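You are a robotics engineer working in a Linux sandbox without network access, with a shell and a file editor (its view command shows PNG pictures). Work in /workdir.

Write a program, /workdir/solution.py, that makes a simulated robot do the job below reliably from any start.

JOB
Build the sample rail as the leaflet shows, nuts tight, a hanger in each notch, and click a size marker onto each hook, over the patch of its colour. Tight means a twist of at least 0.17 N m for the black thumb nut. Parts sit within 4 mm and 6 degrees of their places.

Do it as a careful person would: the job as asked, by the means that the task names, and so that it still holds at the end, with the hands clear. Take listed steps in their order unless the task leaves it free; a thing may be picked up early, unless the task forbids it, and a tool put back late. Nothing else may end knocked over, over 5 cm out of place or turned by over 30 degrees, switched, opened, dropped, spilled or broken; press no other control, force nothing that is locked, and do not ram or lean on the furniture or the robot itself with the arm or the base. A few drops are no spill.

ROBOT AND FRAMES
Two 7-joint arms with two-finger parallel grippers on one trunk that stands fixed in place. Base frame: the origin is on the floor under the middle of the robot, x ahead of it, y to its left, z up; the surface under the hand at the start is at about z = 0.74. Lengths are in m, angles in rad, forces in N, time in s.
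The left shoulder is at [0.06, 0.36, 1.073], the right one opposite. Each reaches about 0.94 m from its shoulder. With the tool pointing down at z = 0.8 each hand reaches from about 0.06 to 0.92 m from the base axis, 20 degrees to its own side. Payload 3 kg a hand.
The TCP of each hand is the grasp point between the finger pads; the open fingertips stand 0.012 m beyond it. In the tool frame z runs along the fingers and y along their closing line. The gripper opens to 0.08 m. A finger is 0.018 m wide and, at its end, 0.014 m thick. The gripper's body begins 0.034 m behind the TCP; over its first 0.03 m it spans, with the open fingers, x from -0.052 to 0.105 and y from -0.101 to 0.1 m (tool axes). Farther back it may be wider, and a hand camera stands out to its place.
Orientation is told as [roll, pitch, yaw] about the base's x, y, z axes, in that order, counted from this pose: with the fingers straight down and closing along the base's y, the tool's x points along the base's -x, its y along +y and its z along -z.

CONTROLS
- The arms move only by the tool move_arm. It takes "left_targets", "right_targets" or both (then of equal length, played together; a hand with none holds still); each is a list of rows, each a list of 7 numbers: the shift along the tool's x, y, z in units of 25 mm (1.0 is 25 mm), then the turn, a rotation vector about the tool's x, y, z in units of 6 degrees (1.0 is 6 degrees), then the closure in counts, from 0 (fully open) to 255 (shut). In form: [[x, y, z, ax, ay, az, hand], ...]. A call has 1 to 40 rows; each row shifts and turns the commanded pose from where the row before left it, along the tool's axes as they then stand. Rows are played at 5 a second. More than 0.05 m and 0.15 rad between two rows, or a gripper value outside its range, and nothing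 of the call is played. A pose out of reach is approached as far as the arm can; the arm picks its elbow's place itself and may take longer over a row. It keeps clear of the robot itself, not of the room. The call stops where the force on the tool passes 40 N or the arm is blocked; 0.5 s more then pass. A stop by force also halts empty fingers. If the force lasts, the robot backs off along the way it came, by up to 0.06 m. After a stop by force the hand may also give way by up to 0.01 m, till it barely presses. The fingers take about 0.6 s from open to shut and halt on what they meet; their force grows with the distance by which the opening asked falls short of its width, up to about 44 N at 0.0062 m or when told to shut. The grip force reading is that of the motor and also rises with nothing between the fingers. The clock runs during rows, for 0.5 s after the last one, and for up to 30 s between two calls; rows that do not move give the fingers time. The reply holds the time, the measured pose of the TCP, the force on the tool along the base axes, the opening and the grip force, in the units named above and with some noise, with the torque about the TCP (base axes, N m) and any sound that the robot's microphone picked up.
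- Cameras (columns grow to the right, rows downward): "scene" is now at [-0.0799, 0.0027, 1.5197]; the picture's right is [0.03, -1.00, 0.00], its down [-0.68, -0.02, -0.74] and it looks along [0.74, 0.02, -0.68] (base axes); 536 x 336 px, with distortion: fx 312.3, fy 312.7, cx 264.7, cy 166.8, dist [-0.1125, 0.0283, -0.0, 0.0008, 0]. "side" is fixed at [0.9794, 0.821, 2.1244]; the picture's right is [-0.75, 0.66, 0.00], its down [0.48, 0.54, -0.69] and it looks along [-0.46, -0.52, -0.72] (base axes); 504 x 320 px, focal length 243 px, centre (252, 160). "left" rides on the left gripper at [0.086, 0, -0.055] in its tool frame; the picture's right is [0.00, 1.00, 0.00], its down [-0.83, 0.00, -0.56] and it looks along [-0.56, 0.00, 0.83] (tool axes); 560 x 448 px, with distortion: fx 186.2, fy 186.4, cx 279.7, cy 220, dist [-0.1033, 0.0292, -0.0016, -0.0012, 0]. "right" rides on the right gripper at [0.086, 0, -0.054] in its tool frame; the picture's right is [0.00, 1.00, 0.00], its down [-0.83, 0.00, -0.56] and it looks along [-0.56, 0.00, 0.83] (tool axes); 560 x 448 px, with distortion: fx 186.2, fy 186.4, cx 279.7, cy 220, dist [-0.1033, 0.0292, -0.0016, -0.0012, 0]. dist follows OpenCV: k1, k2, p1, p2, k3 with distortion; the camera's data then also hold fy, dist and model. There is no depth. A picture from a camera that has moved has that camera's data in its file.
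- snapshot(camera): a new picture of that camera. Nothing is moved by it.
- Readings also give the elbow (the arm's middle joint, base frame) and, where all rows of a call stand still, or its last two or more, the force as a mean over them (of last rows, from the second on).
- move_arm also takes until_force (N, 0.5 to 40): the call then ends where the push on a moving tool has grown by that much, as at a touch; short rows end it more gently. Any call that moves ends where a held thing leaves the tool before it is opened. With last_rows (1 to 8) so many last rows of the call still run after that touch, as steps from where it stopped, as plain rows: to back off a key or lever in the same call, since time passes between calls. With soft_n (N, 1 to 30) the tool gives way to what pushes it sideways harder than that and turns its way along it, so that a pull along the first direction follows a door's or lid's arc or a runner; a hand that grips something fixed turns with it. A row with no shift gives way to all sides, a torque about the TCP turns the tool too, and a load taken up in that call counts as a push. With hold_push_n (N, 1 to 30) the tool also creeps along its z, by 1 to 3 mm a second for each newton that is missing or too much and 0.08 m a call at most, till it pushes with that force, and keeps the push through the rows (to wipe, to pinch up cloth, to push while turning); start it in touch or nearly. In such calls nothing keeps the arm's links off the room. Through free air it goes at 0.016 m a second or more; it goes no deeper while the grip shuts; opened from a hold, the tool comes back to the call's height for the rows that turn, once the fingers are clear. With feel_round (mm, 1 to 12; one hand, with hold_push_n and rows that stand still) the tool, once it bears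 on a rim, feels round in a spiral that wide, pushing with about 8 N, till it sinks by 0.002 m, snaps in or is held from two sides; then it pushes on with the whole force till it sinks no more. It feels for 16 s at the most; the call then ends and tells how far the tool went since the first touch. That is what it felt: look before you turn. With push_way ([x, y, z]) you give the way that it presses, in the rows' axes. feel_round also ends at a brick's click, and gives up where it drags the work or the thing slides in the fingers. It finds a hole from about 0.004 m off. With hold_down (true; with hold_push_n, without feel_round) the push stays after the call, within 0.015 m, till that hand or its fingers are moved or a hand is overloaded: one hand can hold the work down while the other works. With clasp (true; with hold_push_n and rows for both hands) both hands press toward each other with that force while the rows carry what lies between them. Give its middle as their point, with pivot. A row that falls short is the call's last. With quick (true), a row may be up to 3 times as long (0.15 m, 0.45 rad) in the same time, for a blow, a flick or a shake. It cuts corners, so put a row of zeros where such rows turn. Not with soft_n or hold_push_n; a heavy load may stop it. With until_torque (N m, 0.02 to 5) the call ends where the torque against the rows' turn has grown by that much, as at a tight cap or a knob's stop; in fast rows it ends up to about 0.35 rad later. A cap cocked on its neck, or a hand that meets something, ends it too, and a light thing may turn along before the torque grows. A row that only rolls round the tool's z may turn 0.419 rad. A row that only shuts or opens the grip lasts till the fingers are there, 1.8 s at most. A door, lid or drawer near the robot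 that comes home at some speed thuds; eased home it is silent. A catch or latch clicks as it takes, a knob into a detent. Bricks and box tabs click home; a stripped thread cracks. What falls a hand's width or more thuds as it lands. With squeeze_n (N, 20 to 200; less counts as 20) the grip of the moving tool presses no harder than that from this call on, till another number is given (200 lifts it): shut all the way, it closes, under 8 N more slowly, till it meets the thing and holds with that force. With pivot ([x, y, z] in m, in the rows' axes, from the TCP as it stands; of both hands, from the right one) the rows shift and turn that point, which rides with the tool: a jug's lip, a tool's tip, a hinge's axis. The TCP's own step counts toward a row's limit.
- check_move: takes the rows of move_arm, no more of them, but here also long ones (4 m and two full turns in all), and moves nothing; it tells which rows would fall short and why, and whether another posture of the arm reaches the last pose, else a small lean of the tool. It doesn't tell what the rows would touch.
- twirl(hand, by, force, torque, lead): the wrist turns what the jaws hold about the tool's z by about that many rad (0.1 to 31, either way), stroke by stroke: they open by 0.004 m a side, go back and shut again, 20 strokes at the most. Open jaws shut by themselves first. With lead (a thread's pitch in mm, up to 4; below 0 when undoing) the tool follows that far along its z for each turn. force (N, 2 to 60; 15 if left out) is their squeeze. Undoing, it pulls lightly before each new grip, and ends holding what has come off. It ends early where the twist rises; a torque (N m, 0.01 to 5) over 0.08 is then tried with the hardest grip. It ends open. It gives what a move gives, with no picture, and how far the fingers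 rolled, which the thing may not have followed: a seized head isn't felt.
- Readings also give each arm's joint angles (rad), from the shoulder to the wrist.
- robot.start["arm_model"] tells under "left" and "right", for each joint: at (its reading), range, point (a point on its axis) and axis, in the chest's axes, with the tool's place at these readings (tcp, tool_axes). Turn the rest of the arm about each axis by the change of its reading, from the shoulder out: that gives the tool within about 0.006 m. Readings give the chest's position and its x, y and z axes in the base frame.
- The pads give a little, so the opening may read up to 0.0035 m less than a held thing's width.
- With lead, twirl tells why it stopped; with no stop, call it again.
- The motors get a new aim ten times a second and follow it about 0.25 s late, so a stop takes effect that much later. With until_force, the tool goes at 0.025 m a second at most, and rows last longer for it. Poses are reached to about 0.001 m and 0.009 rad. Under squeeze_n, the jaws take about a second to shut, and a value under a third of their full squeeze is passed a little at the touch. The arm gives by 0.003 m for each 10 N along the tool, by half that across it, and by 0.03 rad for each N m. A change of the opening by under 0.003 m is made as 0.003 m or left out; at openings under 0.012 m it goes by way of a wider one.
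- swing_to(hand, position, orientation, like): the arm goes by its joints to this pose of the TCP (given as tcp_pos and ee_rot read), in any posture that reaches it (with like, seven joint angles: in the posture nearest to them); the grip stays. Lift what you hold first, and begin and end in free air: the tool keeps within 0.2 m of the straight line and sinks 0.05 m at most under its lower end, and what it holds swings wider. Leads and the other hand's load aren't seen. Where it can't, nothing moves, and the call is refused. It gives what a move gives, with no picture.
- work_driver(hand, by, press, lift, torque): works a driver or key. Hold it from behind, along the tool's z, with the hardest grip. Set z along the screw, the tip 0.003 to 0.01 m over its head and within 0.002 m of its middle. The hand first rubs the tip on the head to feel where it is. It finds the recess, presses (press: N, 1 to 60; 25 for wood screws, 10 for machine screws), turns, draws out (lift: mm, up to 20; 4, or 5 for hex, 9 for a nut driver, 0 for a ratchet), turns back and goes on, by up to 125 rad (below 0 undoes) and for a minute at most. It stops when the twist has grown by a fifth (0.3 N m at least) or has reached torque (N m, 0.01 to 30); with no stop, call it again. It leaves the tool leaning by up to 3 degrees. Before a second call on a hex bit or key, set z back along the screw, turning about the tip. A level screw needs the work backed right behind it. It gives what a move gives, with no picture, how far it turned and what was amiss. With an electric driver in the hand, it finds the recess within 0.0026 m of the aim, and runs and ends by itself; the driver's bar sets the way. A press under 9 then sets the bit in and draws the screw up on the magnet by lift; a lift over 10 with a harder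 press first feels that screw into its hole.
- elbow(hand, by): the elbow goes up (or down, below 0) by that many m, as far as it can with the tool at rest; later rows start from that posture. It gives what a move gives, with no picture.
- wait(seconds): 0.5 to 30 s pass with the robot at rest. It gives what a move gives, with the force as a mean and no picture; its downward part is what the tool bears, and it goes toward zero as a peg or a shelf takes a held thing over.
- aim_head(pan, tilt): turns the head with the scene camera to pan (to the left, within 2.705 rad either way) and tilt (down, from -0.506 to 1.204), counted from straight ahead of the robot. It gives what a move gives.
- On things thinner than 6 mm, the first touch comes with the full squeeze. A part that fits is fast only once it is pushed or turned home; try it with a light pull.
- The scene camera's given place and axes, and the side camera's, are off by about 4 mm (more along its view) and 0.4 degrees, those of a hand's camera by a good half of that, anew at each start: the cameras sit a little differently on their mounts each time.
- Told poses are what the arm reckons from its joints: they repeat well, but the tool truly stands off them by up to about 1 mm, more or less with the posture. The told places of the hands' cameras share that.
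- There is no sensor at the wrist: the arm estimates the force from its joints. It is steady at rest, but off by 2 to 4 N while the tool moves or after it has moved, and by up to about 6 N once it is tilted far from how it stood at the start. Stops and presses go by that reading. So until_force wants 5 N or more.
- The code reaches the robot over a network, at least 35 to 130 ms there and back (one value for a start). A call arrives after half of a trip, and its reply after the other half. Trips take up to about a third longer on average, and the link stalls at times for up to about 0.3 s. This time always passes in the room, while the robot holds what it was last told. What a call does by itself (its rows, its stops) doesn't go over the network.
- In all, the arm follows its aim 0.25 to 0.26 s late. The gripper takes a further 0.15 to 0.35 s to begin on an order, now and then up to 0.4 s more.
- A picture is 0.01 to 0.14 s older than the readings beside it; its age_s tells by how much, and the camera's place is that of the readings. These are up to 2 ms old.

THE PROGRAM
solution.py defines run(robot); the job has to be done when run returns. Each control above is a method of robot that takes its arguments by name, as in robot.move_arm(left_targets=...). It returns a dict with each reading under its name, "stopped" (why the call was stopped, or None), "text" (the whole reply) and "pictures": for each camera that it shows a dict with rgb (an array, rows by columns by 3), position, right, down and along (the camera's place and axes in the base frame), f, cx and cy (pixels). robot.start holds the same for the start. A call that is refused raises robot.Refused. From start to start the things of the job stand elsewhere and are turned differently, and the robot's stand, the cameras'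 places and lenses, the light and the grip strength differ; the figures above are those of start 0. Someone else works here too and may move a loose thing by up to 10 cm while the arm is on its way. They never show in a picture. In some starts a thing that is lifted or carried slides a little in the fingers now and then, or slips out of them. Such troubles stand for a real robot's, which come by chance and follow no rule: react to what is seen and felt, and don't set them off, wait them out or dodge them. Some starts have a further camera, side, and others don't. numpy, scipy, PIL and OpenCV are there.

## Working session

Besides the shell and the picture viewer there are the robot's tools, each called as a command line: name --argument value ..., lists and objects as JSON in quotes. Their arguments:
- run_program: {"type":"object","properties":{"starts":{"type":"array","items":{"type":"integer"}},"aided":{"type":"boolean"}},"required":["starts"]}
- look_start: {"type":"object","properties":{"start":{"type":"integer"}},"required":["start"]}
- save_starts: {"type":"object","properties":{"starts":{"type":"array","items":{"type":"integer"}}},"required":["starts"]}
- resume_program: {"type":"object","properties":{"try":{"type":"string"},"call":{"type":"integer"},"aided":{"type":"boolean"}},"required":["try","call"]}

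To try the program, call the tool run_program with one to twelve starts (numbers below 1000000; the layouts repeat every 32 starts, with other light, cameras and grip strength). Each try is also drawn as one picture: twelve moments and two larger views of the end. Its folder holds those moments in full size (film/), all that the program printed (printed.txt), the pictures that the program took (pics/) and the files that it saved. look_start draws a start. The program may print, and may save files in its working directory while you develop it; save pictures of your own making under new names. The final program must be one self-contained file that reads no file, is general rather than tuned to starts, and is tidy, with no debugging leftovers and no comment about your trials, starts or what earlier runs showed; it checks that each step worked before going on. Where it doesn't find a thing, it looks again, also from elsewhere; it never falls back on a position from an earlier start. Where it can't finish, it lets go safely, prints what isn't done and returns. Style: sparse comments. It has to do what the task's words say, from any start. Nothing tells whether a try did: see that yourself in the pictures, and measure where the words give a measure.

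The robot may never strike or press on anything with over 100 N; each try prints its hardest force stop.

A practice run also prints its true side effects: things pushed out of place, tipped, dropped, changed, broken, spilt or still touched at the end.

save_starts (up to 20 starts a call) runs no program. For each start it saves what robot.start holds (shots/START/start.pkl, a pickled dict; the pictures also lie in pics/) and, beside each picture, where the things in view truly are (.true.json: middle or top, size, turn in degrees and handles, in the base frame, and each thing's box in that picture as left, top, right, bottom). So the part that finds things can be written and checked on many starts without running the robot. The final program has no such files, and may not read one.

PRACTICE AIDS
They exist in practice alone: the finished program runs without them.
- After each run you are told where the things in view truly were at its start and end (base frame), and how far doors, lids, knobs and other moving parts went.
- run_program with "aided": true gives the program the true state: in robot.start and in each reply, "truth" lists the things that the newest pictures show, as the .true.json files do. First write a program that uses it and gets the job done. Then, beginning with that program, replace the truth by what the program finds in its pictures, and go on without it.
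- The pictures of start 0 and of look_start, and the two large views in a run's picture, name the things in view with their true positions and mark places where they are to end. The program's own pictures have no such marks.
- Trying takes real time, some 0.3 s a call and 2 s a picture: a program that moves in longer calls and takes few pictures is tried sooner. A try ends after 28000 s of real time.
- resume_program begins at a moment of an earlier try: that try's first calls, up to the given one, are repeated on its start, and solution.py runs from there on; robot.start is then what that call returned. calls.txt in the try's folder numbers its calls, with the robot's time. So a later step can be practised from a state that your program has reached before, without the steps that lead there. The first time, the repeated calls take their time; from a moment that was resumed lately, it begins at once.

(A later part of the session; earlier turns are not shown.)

```bash
cd /workdir && cat src/70_job.py
```

```text
# ---------------------------------------------------------------- the job

SOCKETS = {1: -SOCKET_X, 2: SOCKET_X}
POST_SEAT, NUT_ENTRY, MARKER_SEAT, MARKER_ENTRY = 9 * MM, 6 * MM, 16 * MM, 7 * MM
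RAIL_HEIGHT = TABLE + POST_SEAT + POST_LENGTH
THREADED, TWIST = 24 * MM, 0.25
MARKER_FACES = [(Y, 16), (X, 28), (Z, 20)]
TRIES = 8


def spun(pose, count, cost=0.0):
    return [(cost, pose @ turn(Z, k * 2 * np.pi / count)) for k in range(count)]


def tilts(low, high, ease, best=0):
    return [(tilt, abs(abs(tilt) - best) / ease) for tilt in range(low, high + 1, 10)]


def turns_left(pose):
    """How many quarter turns it takes to stand a marker upright."""
    return 1 if np.abs(pose[2, :3]).argmax() < 2 else 0 if pose[2, 2] > 0 else 2


def bar_grips(thing, points, faces, depth, leans, up=None):
    """Grips across a bar; `points` pairs places (mm) with their costs, `faces` axes with the widths along them."""
    return [Grip(thing, np.multiply(point, MM), sign * axis, width * MM, depth * MM, tilt, cost + extra, up)
            for axis, width in faces if up is not None or abs(thing.pose[2, :3] @ axis) < 0.6
            for sign in (-1, 1) for point, cost in points for tilt, extra in leans]


class Job(Worker):
    """The steps of the leaflet. `done` holds the part of each finished step."""

    def __init__(self, robot):
        super().__init__(robot)
        self.done = {}

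    def to_do(self):
        notches = range(6)
        if ('rail',) in self.done:
            notches = sorted(notches, key=lambda k: self.notch(k)[1, 3])
        steps = [('foot',), *(('post', n) for n in SOCKETS), ('rail',), *((kind, n) for n in SOCKETS for kind in ('nut', 'tight nut')),
                 *(('hanger', k) for k in notches), *(('marker', k) for k in notches), ('review',)]
        return [step for step in steps if step not in self.done]

    def perform(self, step):
        work = {'foot': self.place_foot, 'post': self.set_post, 'rail': self.lay_rail, 'nut': self.set_nut,
                'tight nut': self.tighten, 'hanger': self.hang, 'marker': self.mark, 'review': self.review}[step[0]]
        self.done[step] = work(*step[1:])

    def build(self):
        """Works through the steps. After any trouble it clears the hands and surveys the table anew."""
        troubles, lost_track = collections.Counter(), True
        while self.to_do():
            step = self.to_do()[0]
            if step[0] == 'marker':
                step = min((s for s in self.to_do() if s[0] == 'marker'), key=lambda s: troubles[s] // 2)
            try:
                if lost_track:
                    self.recover()
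                    self.survey()
                self.perform(step)
                self.failed, lost_track = [], False
            except Trouble as trouble:
                print(*step, '-', trouble)
                self.failed.append(self.bound_for)
                troubles[step], lost_track = troubles[step] + 1, True
                if troubles[step] == TRIES:
                    return
                if isinstance(trouble, Missing) and trouble.thing.built:
                    trouble.thing.built = False
                    self.done = {s: part for s, part in self.done.items() if part is not trouble.thing}

    def fetch(self, name, seat):
        """The handiest loose part of that name, with the nearer arm."""
        def cost(thing):
            failures = sum(np.linalg.norm(f[:2, 3] - thing.centre[:2]) < 0.03 for f in self.failed)
            return np.linalg.norm(thing.centre - seat[:3, 3]) + 0.3 * (thing.stands + failures)

        if not self.scene.loose(name):
            raise Trouble(f'no {name} is to be seen')
        thing = min(self.scene.loose(name), key=cost)
        return thing, self.body.nearer_arm(thing.centre)

    def accept(self, arm, thing, seat, within=4 * MM):
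        """Counts a part as built if it is seen in its seat, at a glance or from two sides."""
        thing.built, place = True, apply(seat, thing.shape.middle)
        for sides in ((), (35, -35)):
            thing.pose = seat
            views = [self.look_at(arm, seat[:3, 3] if thing.shape is HANGER else place, turned) for turned in sides] or [arm.look()]
            if self.scene.refine(thing, views, 2) > 0.33 and np.abs(thing.centre - place).max() < within:
                return thing
        raise Missing(thing)

    def found_seated(self, name, shape, seat):
        """A part that is missing from the table may sit in its seat already."""
        if self.scene.lacks(name):
            thing = Thing(name, shape, seat)
            self.scene.things.append(thing)
            try:
                return self.accept(self.body.nearer_arm(thing.centre), thing, seat)
            except Missing:
                self.scene.things.remove(thing)
        return None

    def deliver(self, arm, goal, seat, entry):
        thing = arm.held
        self.travel(arm, shift(z=entry + 20 * MM) @ goal @ inv(arm.hold))
        self.check_hold(arm)
        self.insert(arm, goal, entry)
        self.release(arm, 60 * MM)
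        return self.accept(arm, thing, seat)

    def place_foot(self):
        foot = self.scene.the('foot')
        floorplan = Floorplan(self.scene, self.body.arms)
        for _ in range(25):
            moves, _ = floorplan.plan(foot.pose)
            if not moves:
                return foot
            self.walk(foot, *moves[0])
        raise Trouble('the foot does not come into place')

    def walk(self, foot, end, drive, angle):
        """Lifts one end of the foot a little by its socket and moves it."""
        socket, others = np.array([end * SOCKET_X, 0, SOCKET_TOP]), self.scene.others(foot)
        grips = bar_grips(foot, [(socket / MM, 0)], [(X, 27), (Y, 27)], 23, [(t, abs(t) / 30) for t in (0, -15, 15, -28, 28)])
        for share in (1, 0.6, 0.3):
            way, options = foot_way(foot.pose, end, share * drive, share * angle), []
            for arm, grip in itertools.product(self.body.arms, grips):
                tools = [pose @ inv(foot.pose) @ grip.pose for pose in (*way[::4], way[-1])]
                if np.abs(np.diff([arm.lean_and_spin(tool)[1] for tool in tools])).max() < 1:
                    cost = grip.cost + self.awkwardness(arm, tools).max()
                    if cost < np.inf:
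                        options.append((cost + self.tightness(tools, 0.045, others), arm, grip))
            cost, arm, grip = min(options, key=lambda option: option[0], default=(np.inf, None, None))
            if cost < np.inf:
                break
        else:
            raise Trouble('no grip on the foot will do')
        grip.opening = 0.045
        self.grasp(arm, grip)
        way, hand = foot_way(foot.pose, end, share * drive, share * angle), inv(foot.pose) @ arm.aim
        half, lifted = (shift(-end * HEEL) @ turn(Y, -end * tilt * DEG) @ shift(end * HEEL) @ hand for tilt in (1.4, 2.8))
        stopped = arm.play([way[0] @ half, way[0] @ lifted, *(pose @ lifted for pose in way)])
        arm.move(arm.aim @ inv(lifted) @ hand, step=4 * MM)
        arm.hold = inv(arm.pose) @ flat(*(arm.pose @ arm.hold)[:2, 3], TABLE, heading((arm.pose @ arm.hold)[:3, 0]))
        self.release(arm)
        view = self.look_at(arm, apply(foot.pose, socket / 3), 0, 0.12)
        if stopped or self.scene.refine(foot, [view], 3) < 0.3:
            raise Trouble('the foot did not follow')

    def set_post(self, number):
        foot = self.scene.the('foot')
        socket = apply(foot.pose, (SOCKETS[number], 0, SOCKET_TOP))
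        self.inspect(self.body.nearer_arm(socket), foot, socket)
        seat = foot.pose @ shift(SOCKETS[number], 0, POST_SEAT)
        if seated := self.found_seated('post', POST, seat):
            return seated
        post, arm = self.fetch('post', seat)
        views = self.inspect(arm, post, apply(post.pose, Z * 0.11), 0.08)
        grips = bar_grips(post, [(Z * 146, 0), (Z * 120, 1), (Z * 95, 2)], [(X, 18), (Y, 18)], 8, tilts(-30, 30, 15, 10))
        return self.deliver(*self.pick(post, grips, lambda grip: spun(seat, 4), views), seat, SOCKET_TOP - POST_SEAT)

    def stud(self, number):
        """The tip of a post's stud, measured anew."""
        post, tip = self.done['post', number], Z * (POST_LENGTH + STUD_LENGTH)
        self.inspect(self.body.nearer_arm(post.centre), post, apply(post.pose, tip), 45 * MM)
        return apply(post.pose, tip)

    def lay_rail(self):
        first, second = map(self.stud, SOCKETS)
        seat = flat(*(first + second)[:2] / 2, RAIL_HEIGHT, heading(second - first))
        if seated := self.found_seated('rail', RAIL, seat):
            return seated
        rail, arm = self.fetch('rail', seat)
        views = self.inspect(arm, rail, back=0.1)
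        leans = tilts(-30, 30, 20)
        grips = bar_grips(rail, [((x, 0, 7), abs(x) / 30) for x in (0, -20, 20, -40, 40)], [(Y, 8.4)], 4, leans, Z)
        sideways = bar_grips(rail, [((x, 0, 9), abs(x) / 60) for x in (0, -40, 40, -80, 80)], [(Z, 18), (Y, 8.4)], 4, leans)
        arm, goal = self.pick(rail, grips + sideways * int(abs(rail.pose[2, 1]) > 0.7), lambda grip: spun(seat, 2), views, aids=sideways)
        return self.deliver(arm, goal, seat, STUD_LENGTH)

    def set_nut(self, number):
        seat = flat(*self.stud(number)[:2], RAIL_HEIGHT + STUD_LENGTH + NUT_HEIGHT / 2 - NUT_ENTRY, 0)
        if seated := self.found_seated('nut', NUT, shift(z=-NUT_ENTRY / 2) @ seat):
            return seated
        nut, arm = self.fetch('nut', seat)
        views = self.inspect(arm, nut)
        axes = [rot(Z * angle * DEG) @ X for angle in range(0, 360, 15)]
        grips = [Grip(nut, np.zeros(3), axis, 24 * MM, depth * MM, tilt, cost + abs(tilt) / 25 + 30 * (nut.pose[2, :3] @ axis) ** 2)
                 for axis in axes if abs(nut.pose[2, :3] @ axis) < 0.4 for tilt in (0, -15, 15, -30, 30, -42, 42)
                 for depth, cost in ((4.5, 0), (1.5, 2), (-1, 4))]
        return self.deliver(*self.pick(nut, grips, lambda grip: spun(seat, 12) + spun(seat @ turn(X, np.pi), 12), views), seat, NUT_ENTRY)

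    def tighten(self, number):
        nut = self.done['nut', number]
        arm = self.body.nearer_arm(nut.centre)
        self.inspect(arm, nut, back=45 * MM)
        seat = flat(*nut.centre[:2], RAIL_HEIGHT + EYE_HEIGHT + NUT_HEIGHT / 2, 0)
        height = np.clip(nut.centre[2] - seat[2, 3], 0, NUT_ENTRY) + 9 * MM
        tool = tool_pose(seat[:3, 3] + Z * height, heading(nut.centre - arm.chain.shoulder))
        arm.open(0.036)
        self.travel(arm, shift(z=30 * MM) @ tool)
        self.move(arm, tool, step=5 * MM, until_force=TOUCH)
        arm.settle(tool)
        for _ in range(6):
            stopped = self.body.call('twirl', hand=arm.side, by=31, force=15, torque=TWIST, lead=1.0)['stopped']
            arm.aim = arm.pose
            if stopped:
                break
        self.move(arm, shift(z=HOVER) @ arm.aim, step=20 * MM)
        if 'rose to the torque' not in str(stopped):
            raise Trouble(f'the nut is not tight: {stopped}')
        return self.accept(arm, nut, seat, 2.5 * MM)

    def notch(self, number):
        """A hanger's pose in a notch; its hook opens away from the patches."""
        return self.done['rail',].pose @ shift(NOTCHES[number], 0, NOTCH_FLOOR) @ turn(Z, 90 * DEG)

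    def hang(self, number):
        """Threads a hanger under the rail at a free notch that the arm reaches, and slides it along to its own."""
        rail = self.done['rail',]
        rail_views = self.inspect(self.body.nearer_arm(rail.centre), rail, back=0.08)
        seat = self.notch(number)
        if seated := self.found_seated('hanger', HANGER, seat):
            return seated
        hanger, arm = self.fetch('hanger', seat)
        views = () if hanger.stands else self.inspect(arm, hanger, back=0.1)
        entries = [(0.1 * abs(k - number), self.notch(k) @ shift(-85 * MM, 0, THREADED) @ turn(Y, 30 * DEG)) for k in range(6)
                   if not any(('hanger', j) in self.done for j in range(min(k, number), max(k, number) + 1))]
        before = seat @ shift(-35 * MM, 0, THREADED)
        grips = bar_grips(hanger, [((0, 0, 0), 0)], [(Y, 7)], 2, tilts(-20, 20, 15), Z)
        aids = bar_grips(hanger, [((x, 0, -112.5), abs(x) / 100) for x in (0, -40, 40, -70, 70)], [(Z, 7)], 2.5, tilts(-40, 40, 20))
        arm, entry = self.pick(hanger, grips, lambda grip: entries, views, [shift(z=8 * MM) @ seat, before], aids)
        self.travel(arm, entry @ inv(arm.hold), 0)
        way_in = [entry, entry @ turn(Y, -30 * DEG) @ shift(50 * MM), before]
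        try:
            self.move(arm, *(pose @ inv(arm.hold) for pose in way_in), step=25 * MM, rest=2)
            self.scene.refine(rail, [*rail_views, self.check_hold(arm)])
            self.hook_on(arm, self.notch(number))
        except Trouble:
            if arm.gap > 1 * MM:
                arm.move(*(pose @ inv(arm.hold) for pose in (seat @ shift(-6 * MM, 0, THREADED), *way_in[::-1])), step=15 * MM)
            raise
        self.release(arm)
        return self.accept(arm, hanger, seat, 6 * MM)

    def hook_on(self, arm, seat):
        self.bring(arm, seat @ shift(-25 * MM, 0, THREADED))
        way = [seat @ shift(x * MM, 0, z) @ inv(arm.hold) for x, z in ((-6, THREADED), (0, 15 * MM), (0, 8 * MM))]
        if arm.move(*way, step=4 * MM, until_force=8):
            if distance(arm.pose, way[-1]) > 7 * MM or arm.gap < 1 * MM:
                raise Trouble('the hanger does not go into its notch')
            arm.move(shift(z=1 * MM) @ arm.pose)

    def free_spots(self, arm, marker):
        """Places on the table or the board where a leaning hand can set a marker down and take it again."""
        room, others, spots = Shape([drum(30, 2, 30)], step=6), self.scene.others(marker), []
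        low, high = self.scene.the('board').centre[1] - 0.1, self.scene.the('rack').centre[1]
        for place in Grid((self.scene.front + 0.06, low), (0.85, high), 0.025).at(TABLE).reshape(-1, 3):
            levels = self.scene.support(place + box((-22, 22), (-22, 22), (0,)) * MM)
            place[2] += levels.max()
            if 0.45 < arm.range_to(place) < 0.76 and not np.ptp(levels) and clearance([(room, frame(place))], others) > 1 * MM:
                spots.append(place)
        tools = [tool_pose(place + Z * 15 * MM, heading(place - arm.chain.shoulder), pitch * DEG) for place in spots for pitch in (-30, 0, 40)]
        costs = self.awkwardness(arm, tools) + [self.tightness([tool], 0.04, others) for tool in tools] if tools else []
        costs = np.minimum(costs, 4).reshape(-1, 3) @ (2, 2, 1) + [2 * np.linalg.norm(place - marker.centre) for place in spots]
        return [spots[k] for k in np.argsort(costs)[:15:3]]

    def turnings(self, grip, spots, most_left):
        """Poses to let a marker go in, so that at most so many quarter turns are left to stand it up, with their costs."""
        hold, attitudes = grip.hold(grip.pose), []
        for tilt in range(-30, 51, 5):
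            tool = tool_pose((0, 0, 0), 0, tilt * DEG)
            topple = np.arccos(np.abs((tool @ hold)[2, :3]).max().clip(0, 1)) / DEG
            if topple < 26 and turns_left(tool @ hold) <= most_left:
                lowest = bounds([(MARKER, tool @ hold), *gripper(tool, grip.opening)[:2]])[:, 0, 2]
                fall = (lowest[0] - lowest.min()) / (3 * MM)
                attitudes.append(((topple / 15) ** 2 + (tilt / 50) ** 2 + fall ** 2, shift(z=1 * MM - lowest.min()) @ tool @ hold))
        yaw = heading(grip.pose[:3, 1]) - 90 * DEG
        return [(cost + 0.1 * rank + 0.3 * spin ** 2, flat(*spot, yaw + spin) @ attitude)
                for cost, attitude in sorted(attitudes, key=lambda a: a[0])[:2]
                for rank, spot in enumerate(spots) for spin in np.arange(-180, 180, 30) * DEG]

    def turn_up(self, arm, marker, views):
        """Gives a marker a quarter turn toward upright, or else moves it to where the next step can be done."""
        def grips(depths=(6.5, 2.5)):
            return [grip for depth in depths for grip in bar_grips(marker, [((0, 0, 2), 3 - depth / 2.2)], MARKER_FACES, depth,
                                                                   [(t, (t / 45) ** 2) for t in range(-30, 51, 10)])]

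        def upward(grip):
            return self.turnings(grip, spots, left - 1)

        spots, left = self.free_spots(arm, marker), turns_left(marker.pose)
        if any(self.choose(hand, grips(), upward)[1] for hand in self.body.arms):
            return self.set_down(*self.pick(marker, grips(), upward, views))
        lying, places = marker.pose, []
        up = max([*lying[:3, :3].T, *-lying[:3, :3].T], key=lambda axis: axis[2])
        for spot, yaw in itertools.product(spots, range(0, 360, 45)):
            marker.pose = flat(*spot[:2], 0, yaw * DEG) @ resting(MARKER, frame(axes=aligning(up, Z) @ lying[:3, :3]), spot[2] - TABLE)
            cost = self.choose(arm, grips([6.5]), upward)[0] if left else 0
            if cost < np.inf:
                places.append((cost, marker.pose))
            if yaw == 315 and len(places) > 3:
                break
        marker.pose = lying
        return self.set_down(*self.pick(marker, grips(), lambda grip: places, views))

    def mark(self, number):
        hanger, colour = self.done['hanger', number], self.scene.patches[number]

        def seat():
            return flat(*apply(hanger.pose, Z * MARKER_SEAT), heading(hanger.pose[:3, 0]))

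        def goals(grip):
            return spun(seat(), 2, grip.width / 0.012)

        if seated := self.found_seated(colour, MARKER, seat()):
            self.tap(self.body.nearer_arm(seated.centre), seated)
            return seated
        for _ in range(6):
            marker, arm = self.fetch(colour, seat())
            views = self.inspect(arm, marker)
            grips = bar_grips(marker, [((0, 0, 0), 0)], MARKER_FACES[:2], 6.5, tilts(-40, 40, 20))
            grips = [g for g in grips if g.hold(g.pose)[2, 2] < -np.cos(22 * DEG)]
            if any(self.choose(hand, grips, goals)[1] for hand in self.body.arms):
                break
            self.turn_up(arm, marker, views)
        else:
            raise Trouble('the marker does not come to stand upright')
        hook_views = self.inspect(arm, hanger, hanger.pose[:3, 3], 45 * MM)
        arm, goal = self.pick(marker, grips, goals, views)
        self.travel(arm, shift(z=35 * MM) @ goal @ inv(arm.hold))
        flip = inv(seat()) @ goal
        self.scene.refine(hanger, [*hook_views, self.check_hold(arm)])
        self.body.heard = ''
        goal = self.insert(arm, seat() @ flip, MARKER_ENTRY)
        self.press(arm, goal @ inv(arm.hold), 19)
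        self.release(arm, 30 * MM)
        arm.open()
        self.accept(arm, marker, seat())
        if 'snap' not in self.body.heard:
            self.tap(arm, marker)
        if 'snap' not in self.body.heard:
            raise Missing(marker)
        return marker

    def tap(self, arm, marker):
        """Presses a marker home with the shut fingertips."""
        top = marker.centre + Z * (MARKER.half[2] + 12 * MM)
        tools = [tool_pose(top, heading(marker.pose[:3, 0]) + yaw * DEG, pitch * DEG) for yaw in range(0, 360, 90) for pitch in (0, -10, 10)]
        tool = tools[np.argmin(self.awkwardness(arm, tools) + [0, 1, 1] * 4)]
        arm.open(0)
        self.travel(arm, shift(z=20 * MM) @ tool)
        self.body.heard = ''
        self.press(arm, tool, 31)
        self.move(arm, shift(z=30 * MM) @ arm.aim, step=20 * MM)
        arm.open()

    def press(self, arm, tool, force):
        """Presses down at about this tool pose till a snap is heard or the force is reached, then eases off."""
        if 'snap' not in self.body.heard:
            arm.move(shift(z=-1 * MM) @ tool, step=2.5 * MM, until_force=8)
        for _ in range(14):
            missing = force - arm.reading('ft_force')[2]
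            if 'snap' in self.body.heard or missing < 1:
                break
            if arm.move(shift(z=-np.clip(missing / 2.5, 1, 2.5) * MM) @ arm.aim, rest=1):
                break
        arm.move(arm.pose, step=5 * MM)

    def review(self):
        """Looks whether all hangers and markers still sit as they should."""
        rail = self.done['rail',]
        arm = self.body.nearer_arm(rail.centre)
        self.inspect(arm, rail, back=0.08)
        for number in range(6):
            hanger = self.accept(arm, self.done['hanger', number], self.notch(number), 6 * MM)
            self.accept(arm, self.done['marker', number], hanger.pose @ shift(z=MARKER_SEAT), 3 * MM)


def run(robot):
    job = Job(robot)
    job.build()
    for _ in range(3):
        try:
            job.recover()
            break
        except Trouble as trouble:
            print('Clearing the hands -', trouble)
    if job.to_do():
        print('Not done:', ', '.join(' '.join(map(str, step)) for step in job.to_do()))
```

```bash
cd /workdir && cat dev/helpers.py dev/rv.py dev/ev.py dev/sv.py dev/ed.py dev/build.py dev/smoke.py tests/all.py
```

```text
import pickle,glob,time,traceback,os
TRUTHS=open('truths.pkl','wb'); LOG=open('log.txt','w',buffering=1); J=[None]; CALLS=[0]; PICS=[0]; G=globals()
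def log(*a): print(f'{J[0].body.readings["time"]:.0f}#{CALLS[0]}p{PICS[0]}',*a,file=LOG)
def fmt(T): return '%s %s'%(np.round(T[:3,3]*1e3,1).tolist(),np.round(Rotation.from_matrix(T[:3,:3]).as_euler('xyz',degrees=True),1).tolist())
def ftool(a,T):
    l,s=a.lean_and_spin(T); return f'{a.side[0]}{np.round(T[:3,3]*1e3).astype(int).tolist()} lean{np.round(l[:2]/DEG).astype(int).tolist()} spin{s/DEG:.0f}'
KEY=dict(rail='notched',hanger='small')
def cmp(t,pose=None):
    pose=t.pose if pose is None else pose; c=apply(pose,t.shape.middle)
    me=f'y{heading(pose[:3,0])/DEG:.1f} t{np.arccos(np.clip(pose[2,2],-1,1))/DEG:.1f}'
    T=[q for q in J[0].body.readings.get('truth',[]) if KEY.get(t.name,t.name) in q['name']]
    if not T: return f'{t.name} {np.round(c*1e3,1).tolist()} {me}'
    q=min(T,key=lambda q:np.linalg.norm(c-q['centre']))
    return f"{t.name} {np.round(c*1e3).astype(int).tolist()} err{np.round((c-q['centre'])*1e3,1).tolist()} {me} /y{q['yaw']:.0f} t{q['tilt']}"
def wrapm(cls,name):
    def deco(f):
        old=getattr(cls,name); setattr(cls,name,lambda self,*a,**k:f(old,self,*a,**k))
    return deco
@wrapm(Body,'call')
def _(old,self,name,**k):
    r=old(self,name,**k); CALLS[0]+=1; PICS[0]+=name=='snapshot'
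    if name=='snapshot' and 'truth' in r: pickle.dump((CALLS[0],PICS[0],k['camera'],r['truth']),TRUTHS); TRUTHS.flush()
    if name=='elbow': log('  elbow',k,r['stopped'])
    if name=='swing_to': log('  swing',k['hand'],r[k['hand']+'_joint angles'])
    odd=[l[:170] for l in r['text'].split('\n') if l.startswith(('heard','stopped')) or 'out of reach' in l]
    if name=='twirl': log('  twirl',r['fingers rolled'],r['strokes'],r['stopped'],odd,np.round(r[k['hand']+'_tcp_pos'],4))
    elif k.get('feel_round'): log(name,[l for l in r['text'].split('\n') if not l.startswith(('chest','head','left_j','right_j','left_e','right_e'))],r['stopped'])
    elif odd: log('  ',odd,[r[h+'_ft_force'] for h in('left','right') if h+'_targets' in k])
    return r
DEPTH=[0]
for nm in('refit','refine'):
    @wrapm(Scene,nm)
    def _(old,self,t,v,*a,nm=nm):
        DEPTH[0]+=1
        try: s=old(self,t,v,*a)
        finally: DEPTH[0]-=1
        if not DEPTH[0]: log(' ',nm,len(v),f's{s:.2f}',f'c{t.certainty:.1f}'*(t.name in COLOURS),cmp(t))
        return s
@wrapm(Scene,'update')
def _(old,self,*a):
    old(self,*a); log('survey',round(self.front,3),*[f'{t.name[:4]}{np.round(t.centre*1e3).astype(int).tolist()}' for t in self.things if not t.built and t.name!='clutter'])
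@wrapm(Worker,'check_hold')
def _(old,self,arm):
    h=arm.hold; v=old(self,arm); d=arm.hold@inv(h); m=arm.held.shape.middle
    log('  hold',np.round(GAIN,2),f'gap{arm.gap*1e3:.1f} d{np.round((apply(arm.hold,arm.grip.point)-apply(h,arm.grip.point))*1e3,1).tolist()}{np.round(rotvec(d)/DEG,1).tolist()}',cmp(arm.held,v.tool@arm.hold),'| before',cmp(arm.held,v.tool@h).split('err')[-1].split(' y')[0]); return v
@wrapm(Worker,'pick')
def _(old,self,t,*a,**k):
    t0=time.process_time(); arm,goal=old(self,t,*a,**k); g=arm.grip; log('  picked',g.axis.round(1),(g.point*1e3).round(),f'tilt{g.tilt/DEG:.0f}','->',ftool(arm,goal@inv(arm.hold)),f'cpu{time.process_time()-t0:.1f}'); return arm,goal
@wrapm(Worker,'hold_out')
def _(old,self,t,*a):
    t0=time.process_time(); log('  handover',t.name,fmt(t.pose)); h=old(self,t,*a); log('  held out',ftool(h,h.pose),fmt(t.pose),f'cpu{time.process_time()-t0:.1f}'); return h
@wrapm(Worker,'route')
def _(old,self,arm,goal):
    t0=time.process_time(); w=old(self,arm,goal)
    if arm.held: log('  carry',f'top{max(p[2,3] for p in w)*1e3:.0f} cpu{time.process_time()-t0:.1f}')
    return w
@wrapm(Worker,'grasp')
def _(old,self,arm,*a):
    old(self,arm,*a); log('  grasp',f'gap{arm.gap*1e3:.1f}',arm.reading('gripper_force'),ftool(arm,arm.pose))
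@wrapm(Worker,'insert')
def _(old,self,arm,goal,e):
    r=old(self,arm,goal,e); log('  insert',np.round((r-goal)[:2,3]*1e3,1),np.round((arm.pose@arm.hold-goal)[:3,3]*1e3,1),arm.reading('ft_force'),arm.reading('wrist_torque')); return r
@wrapm(Job,'press')
def _(old,self,arm,tool,f):
    old(self,arm,tool,f); log('  press',f,np.round((arm.pose-tool)[:3,3]*1e3,1),arm.reading('ft_force'),self.body.heard)
@wrapm(Floorplan,'plan')
def _(old,self,p):
    m,f=old(self,p); log(' plan',round(f,1),[(int(e),round(d*1e3),round(a/DEG)) for e,d,a in m]); return m,f
class Pk(pickle.Pickler):
    def persistent_id(s,o):
        if o is J[0].body.robot: return 'robot'
        if isinstance(o,(Shape,type)): return next((k for k,v in G.items() if v is o),None)
@wrapm(Job,'perform')
def _(old,self,step):
    if not WANT(step) or step==('review',) and any(v is None for v in self.done.values()): self.done[step]=None; return
    self.body.call('wait',seconds=0.5); self.body.readings.pop('pictures',None)
    with open(f'state_{self.body.readings["time"]:.1f}.pkl','wb') as f: Pk(f).dump((self,CALLS[0]))
    log('==',*step,f'cpu{time.process_time():.0f}',[round(float(a.reading('joint angles')[2]),1) for a in self.body.arms])
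    BEFORE(self,step); old(self,step)
def BEFORE(job,step): pass
def skip(step):
    job=J[0]; log('!! SKIP',*step); TROUBLES.append(f'SKIP {step}')
    if step[0] in('foot','post','rail'): raise Fatal()
    job.done[step]=None
    if step[0]=='nut': job.done['tight nut',step[1]]=None
    if step[0]=='hanger': job.done['marker',step[1]]=None
class Fatal(Exception): pass
FAILS=collections.Counter()
def print(*a,_p=print,**k):
    if not k and len(a)>2 and isinstance(a[-1],Trouble):
        log('!!',*a); TROUBLES.append(' '.join(map(str,a)).replace('the ','').replace('arm was stopped: stopped in ','')[:60]); lost(a)
    else: _p(*a,**k)
TROUBLES=[]
def lost(a):
    b=J[0].body; arm=next((x for x in b.arms if x.held),None)
    if arm and ('left the tool' in str(a[-1]) or arm.gap<1e-3):
        b.call('wait',seconds=1.5); b.snapshot('scene'); n=KEY.get(arm.held.name,arm.held.name)
        log('  DROP',arm.held.name,'from',fmt(arm.held.pose),'at',fmt(arm.pose@arm.hold),'truth',[(np.round(np.array(q['centre'])*1e3).astype(int).tolist(),q['yaw'],q['tilt']) for q in b.readings.get('truth',[]) if n in q['name'] and (n!='small' or q['tilt']>12)])
    FAILS[a[:-2]]+=2 if 'to be seen' in str(a[-1]) or 'no grip' in str(a[-1]) else 1
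    if FAILS[a[:-2]]>=GIVE_UP[0]: skip(a[:-2])
GIVE_UP=[5]
def judge(job):
    T={}
    def gather():
        for q in job.body.readings.get('truth',[]): T[q['name'],*np.round(np.array(q['centre'])/0.004).tolist()]=q
    job.body.snapshot('scene'); gather()
    for a in job.body.arms: a.look(); gather()
    T=list(T.values())
    if not T: return
    pickle.dump(T,open('end_truth.pkl','wb'))
    get=lambda n:[q for q in T if n in q['name']]
    r=(get('notched') or get('foot'))[0]; f=get('foot')[0]
    yaw=f['yaw']*DEG; back=inv(flat(*f['centre'][:2],0,yaw)); loc=lambda q:apply(back,q['centre'])*1e3
    bad=[]; worst=dict(pos=0,ang=0)
    def chk(name,cands,want,ang,zt=4):
        if not cands: bad.append(name+' unseen'); return
        q=min(cands,key=lambda q:np.linalg.norm(loc(q)-want)); e=loc(q)-want
        a=abs(wrap(q['yaw']-f['yaw']-ang[0],ang[1])) if ang else 0; t=min(q['tilt'],180-q['tilt']) if 'nut' in name else q['tilt']
        log('  judge',name,e.round(1),round(a),t)
        if np.linalg.norm(e)>4 or abs(e[2])>zt or a>5 or t>5: bad.append(f'{name}{e.round(0).tolist()}a{a:.0f}t{t}')
        else: worst['pos']=max(worst['pos'],round(np.linalg.norm(e),1)); worst['ang']=max(worst['ang'],round(a),t)
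    for x in(-148,148): chk('post',get('post'),(x,0,842),(0,90)); chk('nut',get('nut'),(x,0,929),None,0.9)
    chk('rail',get('notched'),(0,0,918),(0,180))
    for k,c in enumerate(COLOURS):
        chk(f'hanger{k}',get('small'),(NOTCHES[k]*1e3,0,872),(90,360)); chk(c,get(c),(NOTCHES[k]*1e3,0,940),(90,180))
    print('JUDGE',bad[:4] or 'OK',worst,TROUBLES[:6])
def resumed(robot):
    for f in glob.glob(f'/workdir/runs/*/state_{robot.start["time"]:.1f}.pkl'):
        u=pickle.Unpickler(open(f,'rb')); u.persistent_load=lambda k:robot if k=='robot' else G[k]; job,n=u.load()
        if all(np.allclose(job.body.readings[k],robot.start[k],atol=6e-4) for k in('left_tcp_pos','right_tcp_pos')): CALLS[0]=n; return job
def WANT(step): return True
def run(robot):
    J[0]=job=resumed(robot) or Job(robot)
    try:
        if job.scene.things: job.survey=lambda:job.__dict__.pop('survey')
        try: job.build()
        except Fatal: pass
        if job.to_do(): print('Not done:',job.to_do()[:1])
        job.recover(); log('end',f'cpu{time.process_time():.0f}'); judge(job)
    except Exception: log(traceback.format_exc()); print(traceback.format_exc()[-600:])
"""a run's saved state and pictures, offline"""
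from sv import *
import __main__,builtins
class U(pickle.Unpickler):
    def persistent_load(s,k): return None if k=='robot' else globals()[k]
def state(run,t=None):
    fs=sorted(glob.glob(f'/workdir/runs/{run}/state_*.pkl'),key=lambda f:float(f.split('_')[-1][:-4]))
    f=fs[-1] if t is None else min(fs,key=lambda f:abs(float(f.split('_')[-1][:-4])-t))
    return U(open(f,'rb')).load()[0]
def view(job,run,name,gap=0.08):
    p=load(f'/workdir/runs/{run}/pics/{name}.png'); side=name.split('_')[1]
    if side=='scene': return View(p)
    a=job.body.arms[side=='right']; v=View(p,a.mount); v.tool=v.told@inv(a.lens); v.blocks=gripper(v.tool,gap)[:-1]; return v
def names(run,a,b): return [f.split('/')[-1][:-4] for f in sorted(glob.glob(f'/workdir/runs/{run}/pics/*.png')) if a<=int(f.split('/')[-1].split('_')[0])<=b]
"""in-hand pictures of a batch with true poses"""
from rv import *
SH=dict(post=POST,rail=RAIL,nut=NUT,hanger=HANGER); KEY=dict(rail='notched',hanger='small')
def truths(run):
    f=open(f'/workdir/runs/{run}/truths.pkl','rb'); T={}
    try:
        while True: c,p,cam,t=pickle.load(f); T[p]=(cam,t)
    except EOFError: return T
def pics(run): return [None]+sorted(names(run,1,99999),key=lambda n:int(n.split('_')[0]))
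def holds(prefix,kinds):
    for d in sorted(glob.glob(f'/workdir/runs/{prefix}*')):
        run=d.split('/')[-1]; job=state(run); T=truths(run)
        for l in open(d+'/log.txt'):
            m=re.search(r'#\d+p(\d+)\s+hold gap([\d.]+) .*? (\w+) (\[.*?\]) err',l)
            if not m: continue
            kind=m[3] if m[3] in SH else 'marker'; c=int(m[1]); cam,t=T[c]
            if kind not in kinds: continue
            q=min((q for q in t if KEY.get(m[3],m[3]) in q['name']),key=lambda q:np.linalg.norm(np.array(q['centre'])*1e3-eval(m[4])))
            if q['tilt']>1 or q['centre'][2]<.83: continue
            v=view(job,run,pics(run)[c],float(m[2])*MM); sh=SH.get(kind,MARKER); y=heading(v.tool[:3,1]); y+=np.round(wrap(q['yaw']*DEG-y)/(np.pi/2))*np.pi/2
            yield run,c,kind,sh,v,flat(*q['centre'],y)@frame(-sh.middle)
def refits(prefix,kinds,low=True):
    for d in sorted(glob.glob(f'/workdir/runs/{prefix}*')):
        run=d.split('/')[-1]; job=state(run); T=truths(run); P=pics(run); last=None
        for l in open(d+'/log.txt'):
            m=re.search(r'#\d+p(\d+)\s+refit (\d) s.*? (\w+) (\[.*?\]) err',l)
            if not m or m[1]==last: continue
            last=m[1]; kind=m[3] if m[3] in SH or m[3]=='foot' else 'marker'; c=int(m[1]); cam,t=T[c]
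            if kind not in kinds or low!=(eval(m[4])[2]<800): continue
            q=min((q for q in t if KEY.get(m[3],m[3]) in q['name']),key=lambda q:np.linalg.norm(np.array(q['centre'])*1e3-eval(m[4])))
            yield run,c,m[3],[view(job,run,P[k]) for k in range(c-int(m[2])+1,c+1)],q,l
"""dev helpers on top of the src modules"""
import glob,json,pickle,sys,re,time
sys.path.insert(0,'/workdir/dev'); sys.path.insert(0,'/workdir/tmp')
from mont import mont
exec(compile(''.join(open(f).read() for f in sorted(glob.glob('/workdir/src/*.py'))),'/workdir/tmp/all.py','exec'))
open('/workdir/tmp/all.py','w').write(''.join(open(f).read() for f in sorted(glob.glob('/workdir/src/*.py'))))
np.set_printoptions(precision=4,suppress=True,linewidth=160)
def load(f):
    d=json.load(open(f[:-4]+'.json')); d['rgb']=cv2.imread(f)[:,:,::-1].copy(); return d
def draw(view,items,s=3,pad=25,gain=1.0,others=(),full=False,text=''):
    im=cv2.resize(np.clip(view.rgb[:,:,::-1]*gain,0,255).astype(np.uint8),None,fx=s,fy=s,interpolation=cv2.INTER_CUBIC); U=[]
    for k,(sh,T) in enumerate(items):
        p,n,w,_,fr=outline(sh,T,view,others); p=p[fr]; uv=(view.pixels(apply(T,p))+0.5)*s-0.5; U.append(uv)
        for q in uv: cv2.circle(im,(int(round(q[0]*4)),int(round(q[1]*4))),3,[(255,0,255),(0,255,0),(255,255,0)][k%3],-1,cv2.LINE_AA,2)
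    if not full and sum(map(len,U)):
        U=np.concatenate(U); a=np.maximum(U.min(0)-pad*s,0).astype(int); b=(U.max(0)+pad*s).astype(int); im=im[a[1]:b[1],a[0]:b[0]].copy()
    cv2.putText(im,text,(2,12),0,0.45,(0,255,255),1)
    return im
def fitbox(im,w,h):
    s=min(w/im.shape[1],h/im.shape[0]); return cv2.resize(im,None,fx=s,fy=s,interpolation=cv2.INTER_AREA if s<1 else cv2.INTER_CUBIC)
def show(T): return '%s %s'%(np.round(T[:3,3]*1e3,1),np.round(Rotation.from_matrix(T[:3,:3]).as_euler('xyz',degrees=True),1))
def sub(f,a,b,n=1):
    f='/workdir/'+(f if '/' in f else {'g':'src/10_geometry.py','v':'src/20_views.py','f':'src/25_finding.py','a':'src/30_arms.py','s':'src/40_scene.py','h':'src/50_handling.py','p':'src/60_foot.py','j':'src/70_job.py','d':'dev/helpers.py'}[f])
    s=open(f).read(); assert s.count(a)>=1,(f,a); open(f,'w').write(s.replace(a,b) if n==0 else s.replace(a,b,n))
def between(f,a,z,b):
    """replaces from the start of a up to (not including) z"""
    g='/workdir/'+(f if '/' in f else {'g':'src/10_geometry.py','v':'src/20_views.py','f':'src/25_finding.py','a':'src/30_arms.py','s':'src/40_scene.py','h':'src/50_handling.py','p':'src/60_foot.py','j':'src/70_job.py','d':'dev/helpers.py'}[f])
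    s=open(g).read(); i=s.index(a); k=s.index(z,i+len(a)) if z else len(s); open(g,'w').write(s[:i]+b+s[k:])
"""build.py [test.py]: solution.py from src/*.py (+ dev helpers and a test); without a test the #dev lines are stripped"""
import sys,glob
src=''.join(open(f).read() for f in sorted(glob.glob('/workdir/src/*.py')))
if len(sys.argv)>1: src+='\n\n'+open('/workdir/dev/helpers.py').read()+''.join('\n\n'+open(f).read() for f in sys.argv[1:])
else: src=''.join(l for l in src.splitlines(True) if not l.rstrip().endswith('#dev'))
compile(src,'solution.py','exec'); open('/workdir/solution.py','w').write(src); print(len(src.splitlines()),'lines')
"""runs solution.py against a kinematic dummy (pictures never change): catches plain Python errors"""
import pickle,runpy,os,json,numpy as np,sys
from scipy.spatial.transform import Rotation as R
os.makedirs('/workdir/tmp/smoke',exist_ok=True); os.chdir('/workdir/tmp/smoke')
D=np.diag([-1.,1,-1])
class Robot:
    class Refused(Exception): pass
    def __init__(s):
        s.start=pickle.load(open('/workdir/shots/0/start.pkl','rb')); s.r={k:v for k,v in s.start.items() if k!='pictures'}; s.r.update(text='',stopped=None); s.n=0
        s.r['truth']=json.load(open('/workdir/shots/0/pics/000_scene.true.json'))['things']
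    def rep(s,**k):
        s.n+=1; s.r['time']+=1
        if s.n>int(sys.argv[1] if sys.argv[1:] else 60): raise s.Refused('enough')
        return dict(s.r,**k)
    def move_arm(s,**k):
        for h in('left','right'):
            for row in k.get(h+'_targets',[]):
                M=R.from_euler('xyz',s.r[h+'_ee_rot']).as_matrix()@D
                s.r[h+'_tcp_pos']=(np.array(s.r[h+'_tcp_pos'])+M@np.array(row[:3])*.025).tolist()
                s.r[h+'_ee_rot']=R.from_matrix(M@R.from_rotvec(np.radians(row[3:6])*6).as_matrix()@D).as_euler('xyz').tolist()
                s.r[h+'_finger_gap']=.08*(1-row[6]/255)
        return s.rep()
    def snapshot(s,camera): return s.rep(pictures={camera:s.start['pictures'][camera]})
    def wait(s,seconds): return s.rep()
runpy.run_path('/workdir/solution.py')['run'](Robot())
if os.path.exists('log.txt'): print(''.join(l[:160]+'\n'*(len(l)>160) for l in open('log.txt').readlines()[-8:]))
```

```bash
cd /workdir && grep -n -A60 "== rail" runs/020_start160/log.txt | cut -c1-260 | head -60; sed -n '320,345p' runs/020_start160/calls.txt | cut -c1-200
```

```text
104:530#313p62 == rail cpu78 [-0.3, 1.2]
105-539#318p64   refit 2 s0.70  post [686, -91, 842] err[0.7, 1.2, -0.2] y96.0 t0.2 /y6 t0
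106-548#323p66   refit 2 s0.60  post [656, 204, 842] err[0.8, 1.5, -0.0] y96.0 t0.6 /y6 t0
107-559#328p68   refit 2 s0.73  rail [732, -136, 749] err[0.6, 0.9, 0.0] y-0.2 t90.0 /y-1 t90
108-559#328p68   handover rail [731.6, -127.1, 749.0] [90.0, -0.0, -0.2]
109-581#331p69   refine 3 s0.72  rail [732, -136, 749] err[0.8, 0.8, 0.0] y-0.2 t90.0 /y-1 t90
110-586#334p69   grasp gap17.5 41.4 r[812, -136, 761] lean[0, -30] spin-0
111-587#335p69   carry top1032 cpu0.3
112-595#337p70   hold [0.72 0.37] gap17.5 d[-1.5, -0.2, -0.2][0.0, -4.5, -0.2] rail [619, 10, 1015] err[-1.2, 1.0, 0.8] y-179.7 t90.1 /y180 t90 | before [0.3, 0.7, 6.0]
113-595#337p70   held out r[540, 9, 1032] lean[0, 30] spin180 [618.6, 0.9, 1014.7] [90.1, -4.6, -179.7] cpu17.5
114-595#337p70 !! rail - the left hand cannot take the rail over
115-597#338p70   carry top970 cpu0.2
116-599#339p70    ['stopped in row 9 (right hand): the force on the tool passed its limit at 89 N (the readings are from after the stop); the commanded pose is now the measured one'] [[0.5, 0.9, 2.0]]
117-599#339p70 !! rail - the right arm was stopped: stopped in row 9 (right hand): the force on the tool passed its limit at 89 N (the readings are from after the stop); the commanded pose is now the measured one
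118-601#341p70    ["stopped in row 2 (right hand): the force on the tool changed by as much as was asked; the commanded pose now lies on the row's line, as far along as the tool got"] [[-0.1, 0.8, 1.2]]
119-603#342p70    ['heard: thud'] [[0.1, 1.2, 1.1]]
120-627#356p75 survey 0.547 foot[671, 58, 760] leaf[1038, 37, 870] boar[755, -279, 748] rack[734, 365, 744] hang[735, 383, 812] hang[735, 310, 813] hang[736, 275, 812] hang[733, 454, 812] hang[735, 346, 812] hang[734, 418, 812] rail[734, -139, 748] yell[896, -
121:644#357p75 == rail cpu115 [-0.2, 0.0]
122-650#361p77   refit 2 s0.67  post [686, -91, 842] err[0.6, 0.2, -0.1] y96.4 t0.1 /y6 t0
123-660#366p79   refit 2 s0.61  post [656, 204, 842] err[0.5, 1.4, 0.4] y95.1 t0.6 /y6 t0
124-672#371p81   refit 2 s0.63  rail [733, -140, 749] err[-0.0, -3.4, 0.0] y-0.9 t90.0 /y179 t90
125-672#371p81   handover rail [733.1, -131.4, 749.0] [90.0, 0.0, -0.9]
126-694#374p82   refine 3 s0.61  rail [733, -141, 749] err[-0.0, -3.6, 0.0] y-1.0 t90.0 /y179 t90
127-698#376p82    ["stopped in row 7 (right hand): the force on the tool changed by as much as was asked; the commanded pose now lies on the row's line, as far along as the tool got"] [[-1.0, 1.4, 1.6]]
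128-698#376p82 !! rail - something is in the way to the rail
129-704#379p82   swing right [-0.12, -0.422, -0.206, 2.477, -0.098, 1.08, -0.262]
130-720#391p87 survey 0.547 foot[671, 58, 760] leaf[1035, 38, 870] boar[755, -279, 748] rack[734, 365, 744] hang[735, 310, 812] hang[736, 274, 812] hang[733, 454, 812] hang[735, 346, 812] hang[734, 418, 812] hang[735, 382, 812] rail[735, -138, 748] yell[895, -
131:741#392p87 == rail cpu155 [-0.1, -0.1]
132-747#396p89   refit 2 s0.66  post [686, -91, 842] err[0.7, 0.1, -0.1] y96.3 t0.1 /y6 t0
133-756#401p91   refit 2 s0.61  post [656, 204, 842] err[0.7, 1.4, 0.2] y95.3 t0.6 /y6 t0
134-769#406p93   refit 2 s0.63  rail [737, -139, 749] err[0.7, -5.3, -1.0] y178.4 t180.0 /y178 t140
135-769#406p93   handover rail [736.7, -139.3, 758.0] [180.0, 0.0, 178.4]
136-789#409p94   refine 3 s0.61  rail [737, -139, 749] err[0.8, -4.9, -1.0] y178.5 t180.0 /y178 t140
137-794#412p94   grasp gap8.6 40.8 r[776, -139, 758] lean[-1, -21] spin179
138-795#413p94   carry top1025 cpu0.3
139-805#416p95   hold [0.78 0.69] gap8.6 d[0.0, 0.0, 0.0][0.0, 0.0, 0.0] rail [614, 162, 1011] err[-1.2, -0.1, 0.5] y0.1 t90.7 /y0 t91 | before [-1.2, -0.1, 0.5]
140-805#416p95   held out r[575, 154, 1011] lean[83, 31] spin21 [614.0, 153.0, 1011.5] [-90.8, -1.2, 0.1] cpu11.6
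141-805#416p95 !! rail - the left hand cannot take the rail over
142-806#417p95   carry top1027 cpu0.4
143-817#420p96   hold [0.78 0.78] gap8.6 d[0.0, 0.0, 0.0][0.0, 0.0, 0.0] rail [737, -138, 778] err[1.2, 0.7, 1.1] y178.4 t179.9 /y178 t180 | before [1.2, 0.7, 1.1]
144-845#437p101 survey 0.547 foot[666, 56, 760] leaf[1035, 38, 870] boar[755, -279, 748] rack[734, 365, 744] hang[735, 382, 812] hang[736, 274, 812] hang[735, 310, 813] hang[733, 454, 812] hang[735, 346, 812] hang[734, 418, 812] rail[737, -140, 751] yell[894, 
145:862#438p101 == rail cpu185 [0.0, -0.0]
146-868#442p103   refit 2 s0.67  post [677, -93, 842] err[0.2, 0.5, -0.2] y94.4 t0.1 /y4 t0
147-877#447p105   refit 2 s0.62  post [656, 203, 842] err[0.8, 1.2, 0.4] y93.0 t0.7 /y4 t0
148-888#452p107   refit 2 s0.63  rail [736, -139, 749] err[-0.0, 1.2, 0.0] y178.8 t0.0 /y178 t180
149-892#455p108   refine 3 s0.67  rail [736, -139, 749] err[0.0, 1.1, 0.0] y178.8 t0.0 /y178 t180
150-896#457p108    ["stopped in row 7 (right hand): the force on the tool changed by as much as was asked; the commanded pose now lies on the row's line, as far along as the tool got"] [[-0.9, 2.1, 3.3]]
151-896#457p108 !! rail - something is in the way to the rail
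152-896#457p108 !! SKIP rail
153-903#460p108   swing right [-0.115, -0.421, -0.213, 2.473, -0.098, 1.084, -0.264]
154-905#461p108 end cpu188
155-905#464p111   judge post [ 0.6 -0.7  0. ] 0 0
156-905#464p111   judge nut [-189.8 -142.8 -175. ] 0 0
157-905#464p111   judge post [0.4 0.6 0. ] 0 0
158-905#464p111   judge nut [-485.8 -142.8 -175. ] 0 0
159-905#464p111   judge rail [-198.4  -56.3 -169. ] 84 180
160-905#464p111   judge hanger0 [313.4 -87.1 -60. ] 177 0
161-905#464p111   judge yellow [-283.2 -204.8 -184. ] 58 90
162-905#464p111   judge hanger1 [273.4 -87.1 -60. ] 177 0
163-905#464p111   judge orange [-344.8   74.4 -182. ] 4 0
320 544.7 s move_arm
321 544.7 s snapshot
322 547.7 s move_arm
323 547.8 s snapshot
324 550.2 s move_arm
325 553.4 s move_arm
326 553.4 s snapshot
327 559.0 s move_arm
328 559.1 s snapshot
329 577.7 s move_arm
330 581.3 s move_arm
331 581.3 s snapshot
332 582.4 s move_arm
333 584.4 s move_arm
334 585.7 s move_arm
335 586.9 s move_arm
336 595.1 s move_arm
337 595.1 s snapshot
338 596.7 s move_arm
339 599.2 s move_arm
340 600.2 s move_arm
341 601.2 s move_arm
342 602.6 s move_arm
343 603.7 s move_arm
344 609.3 s move_arm
345 611.1 s move_arm
```

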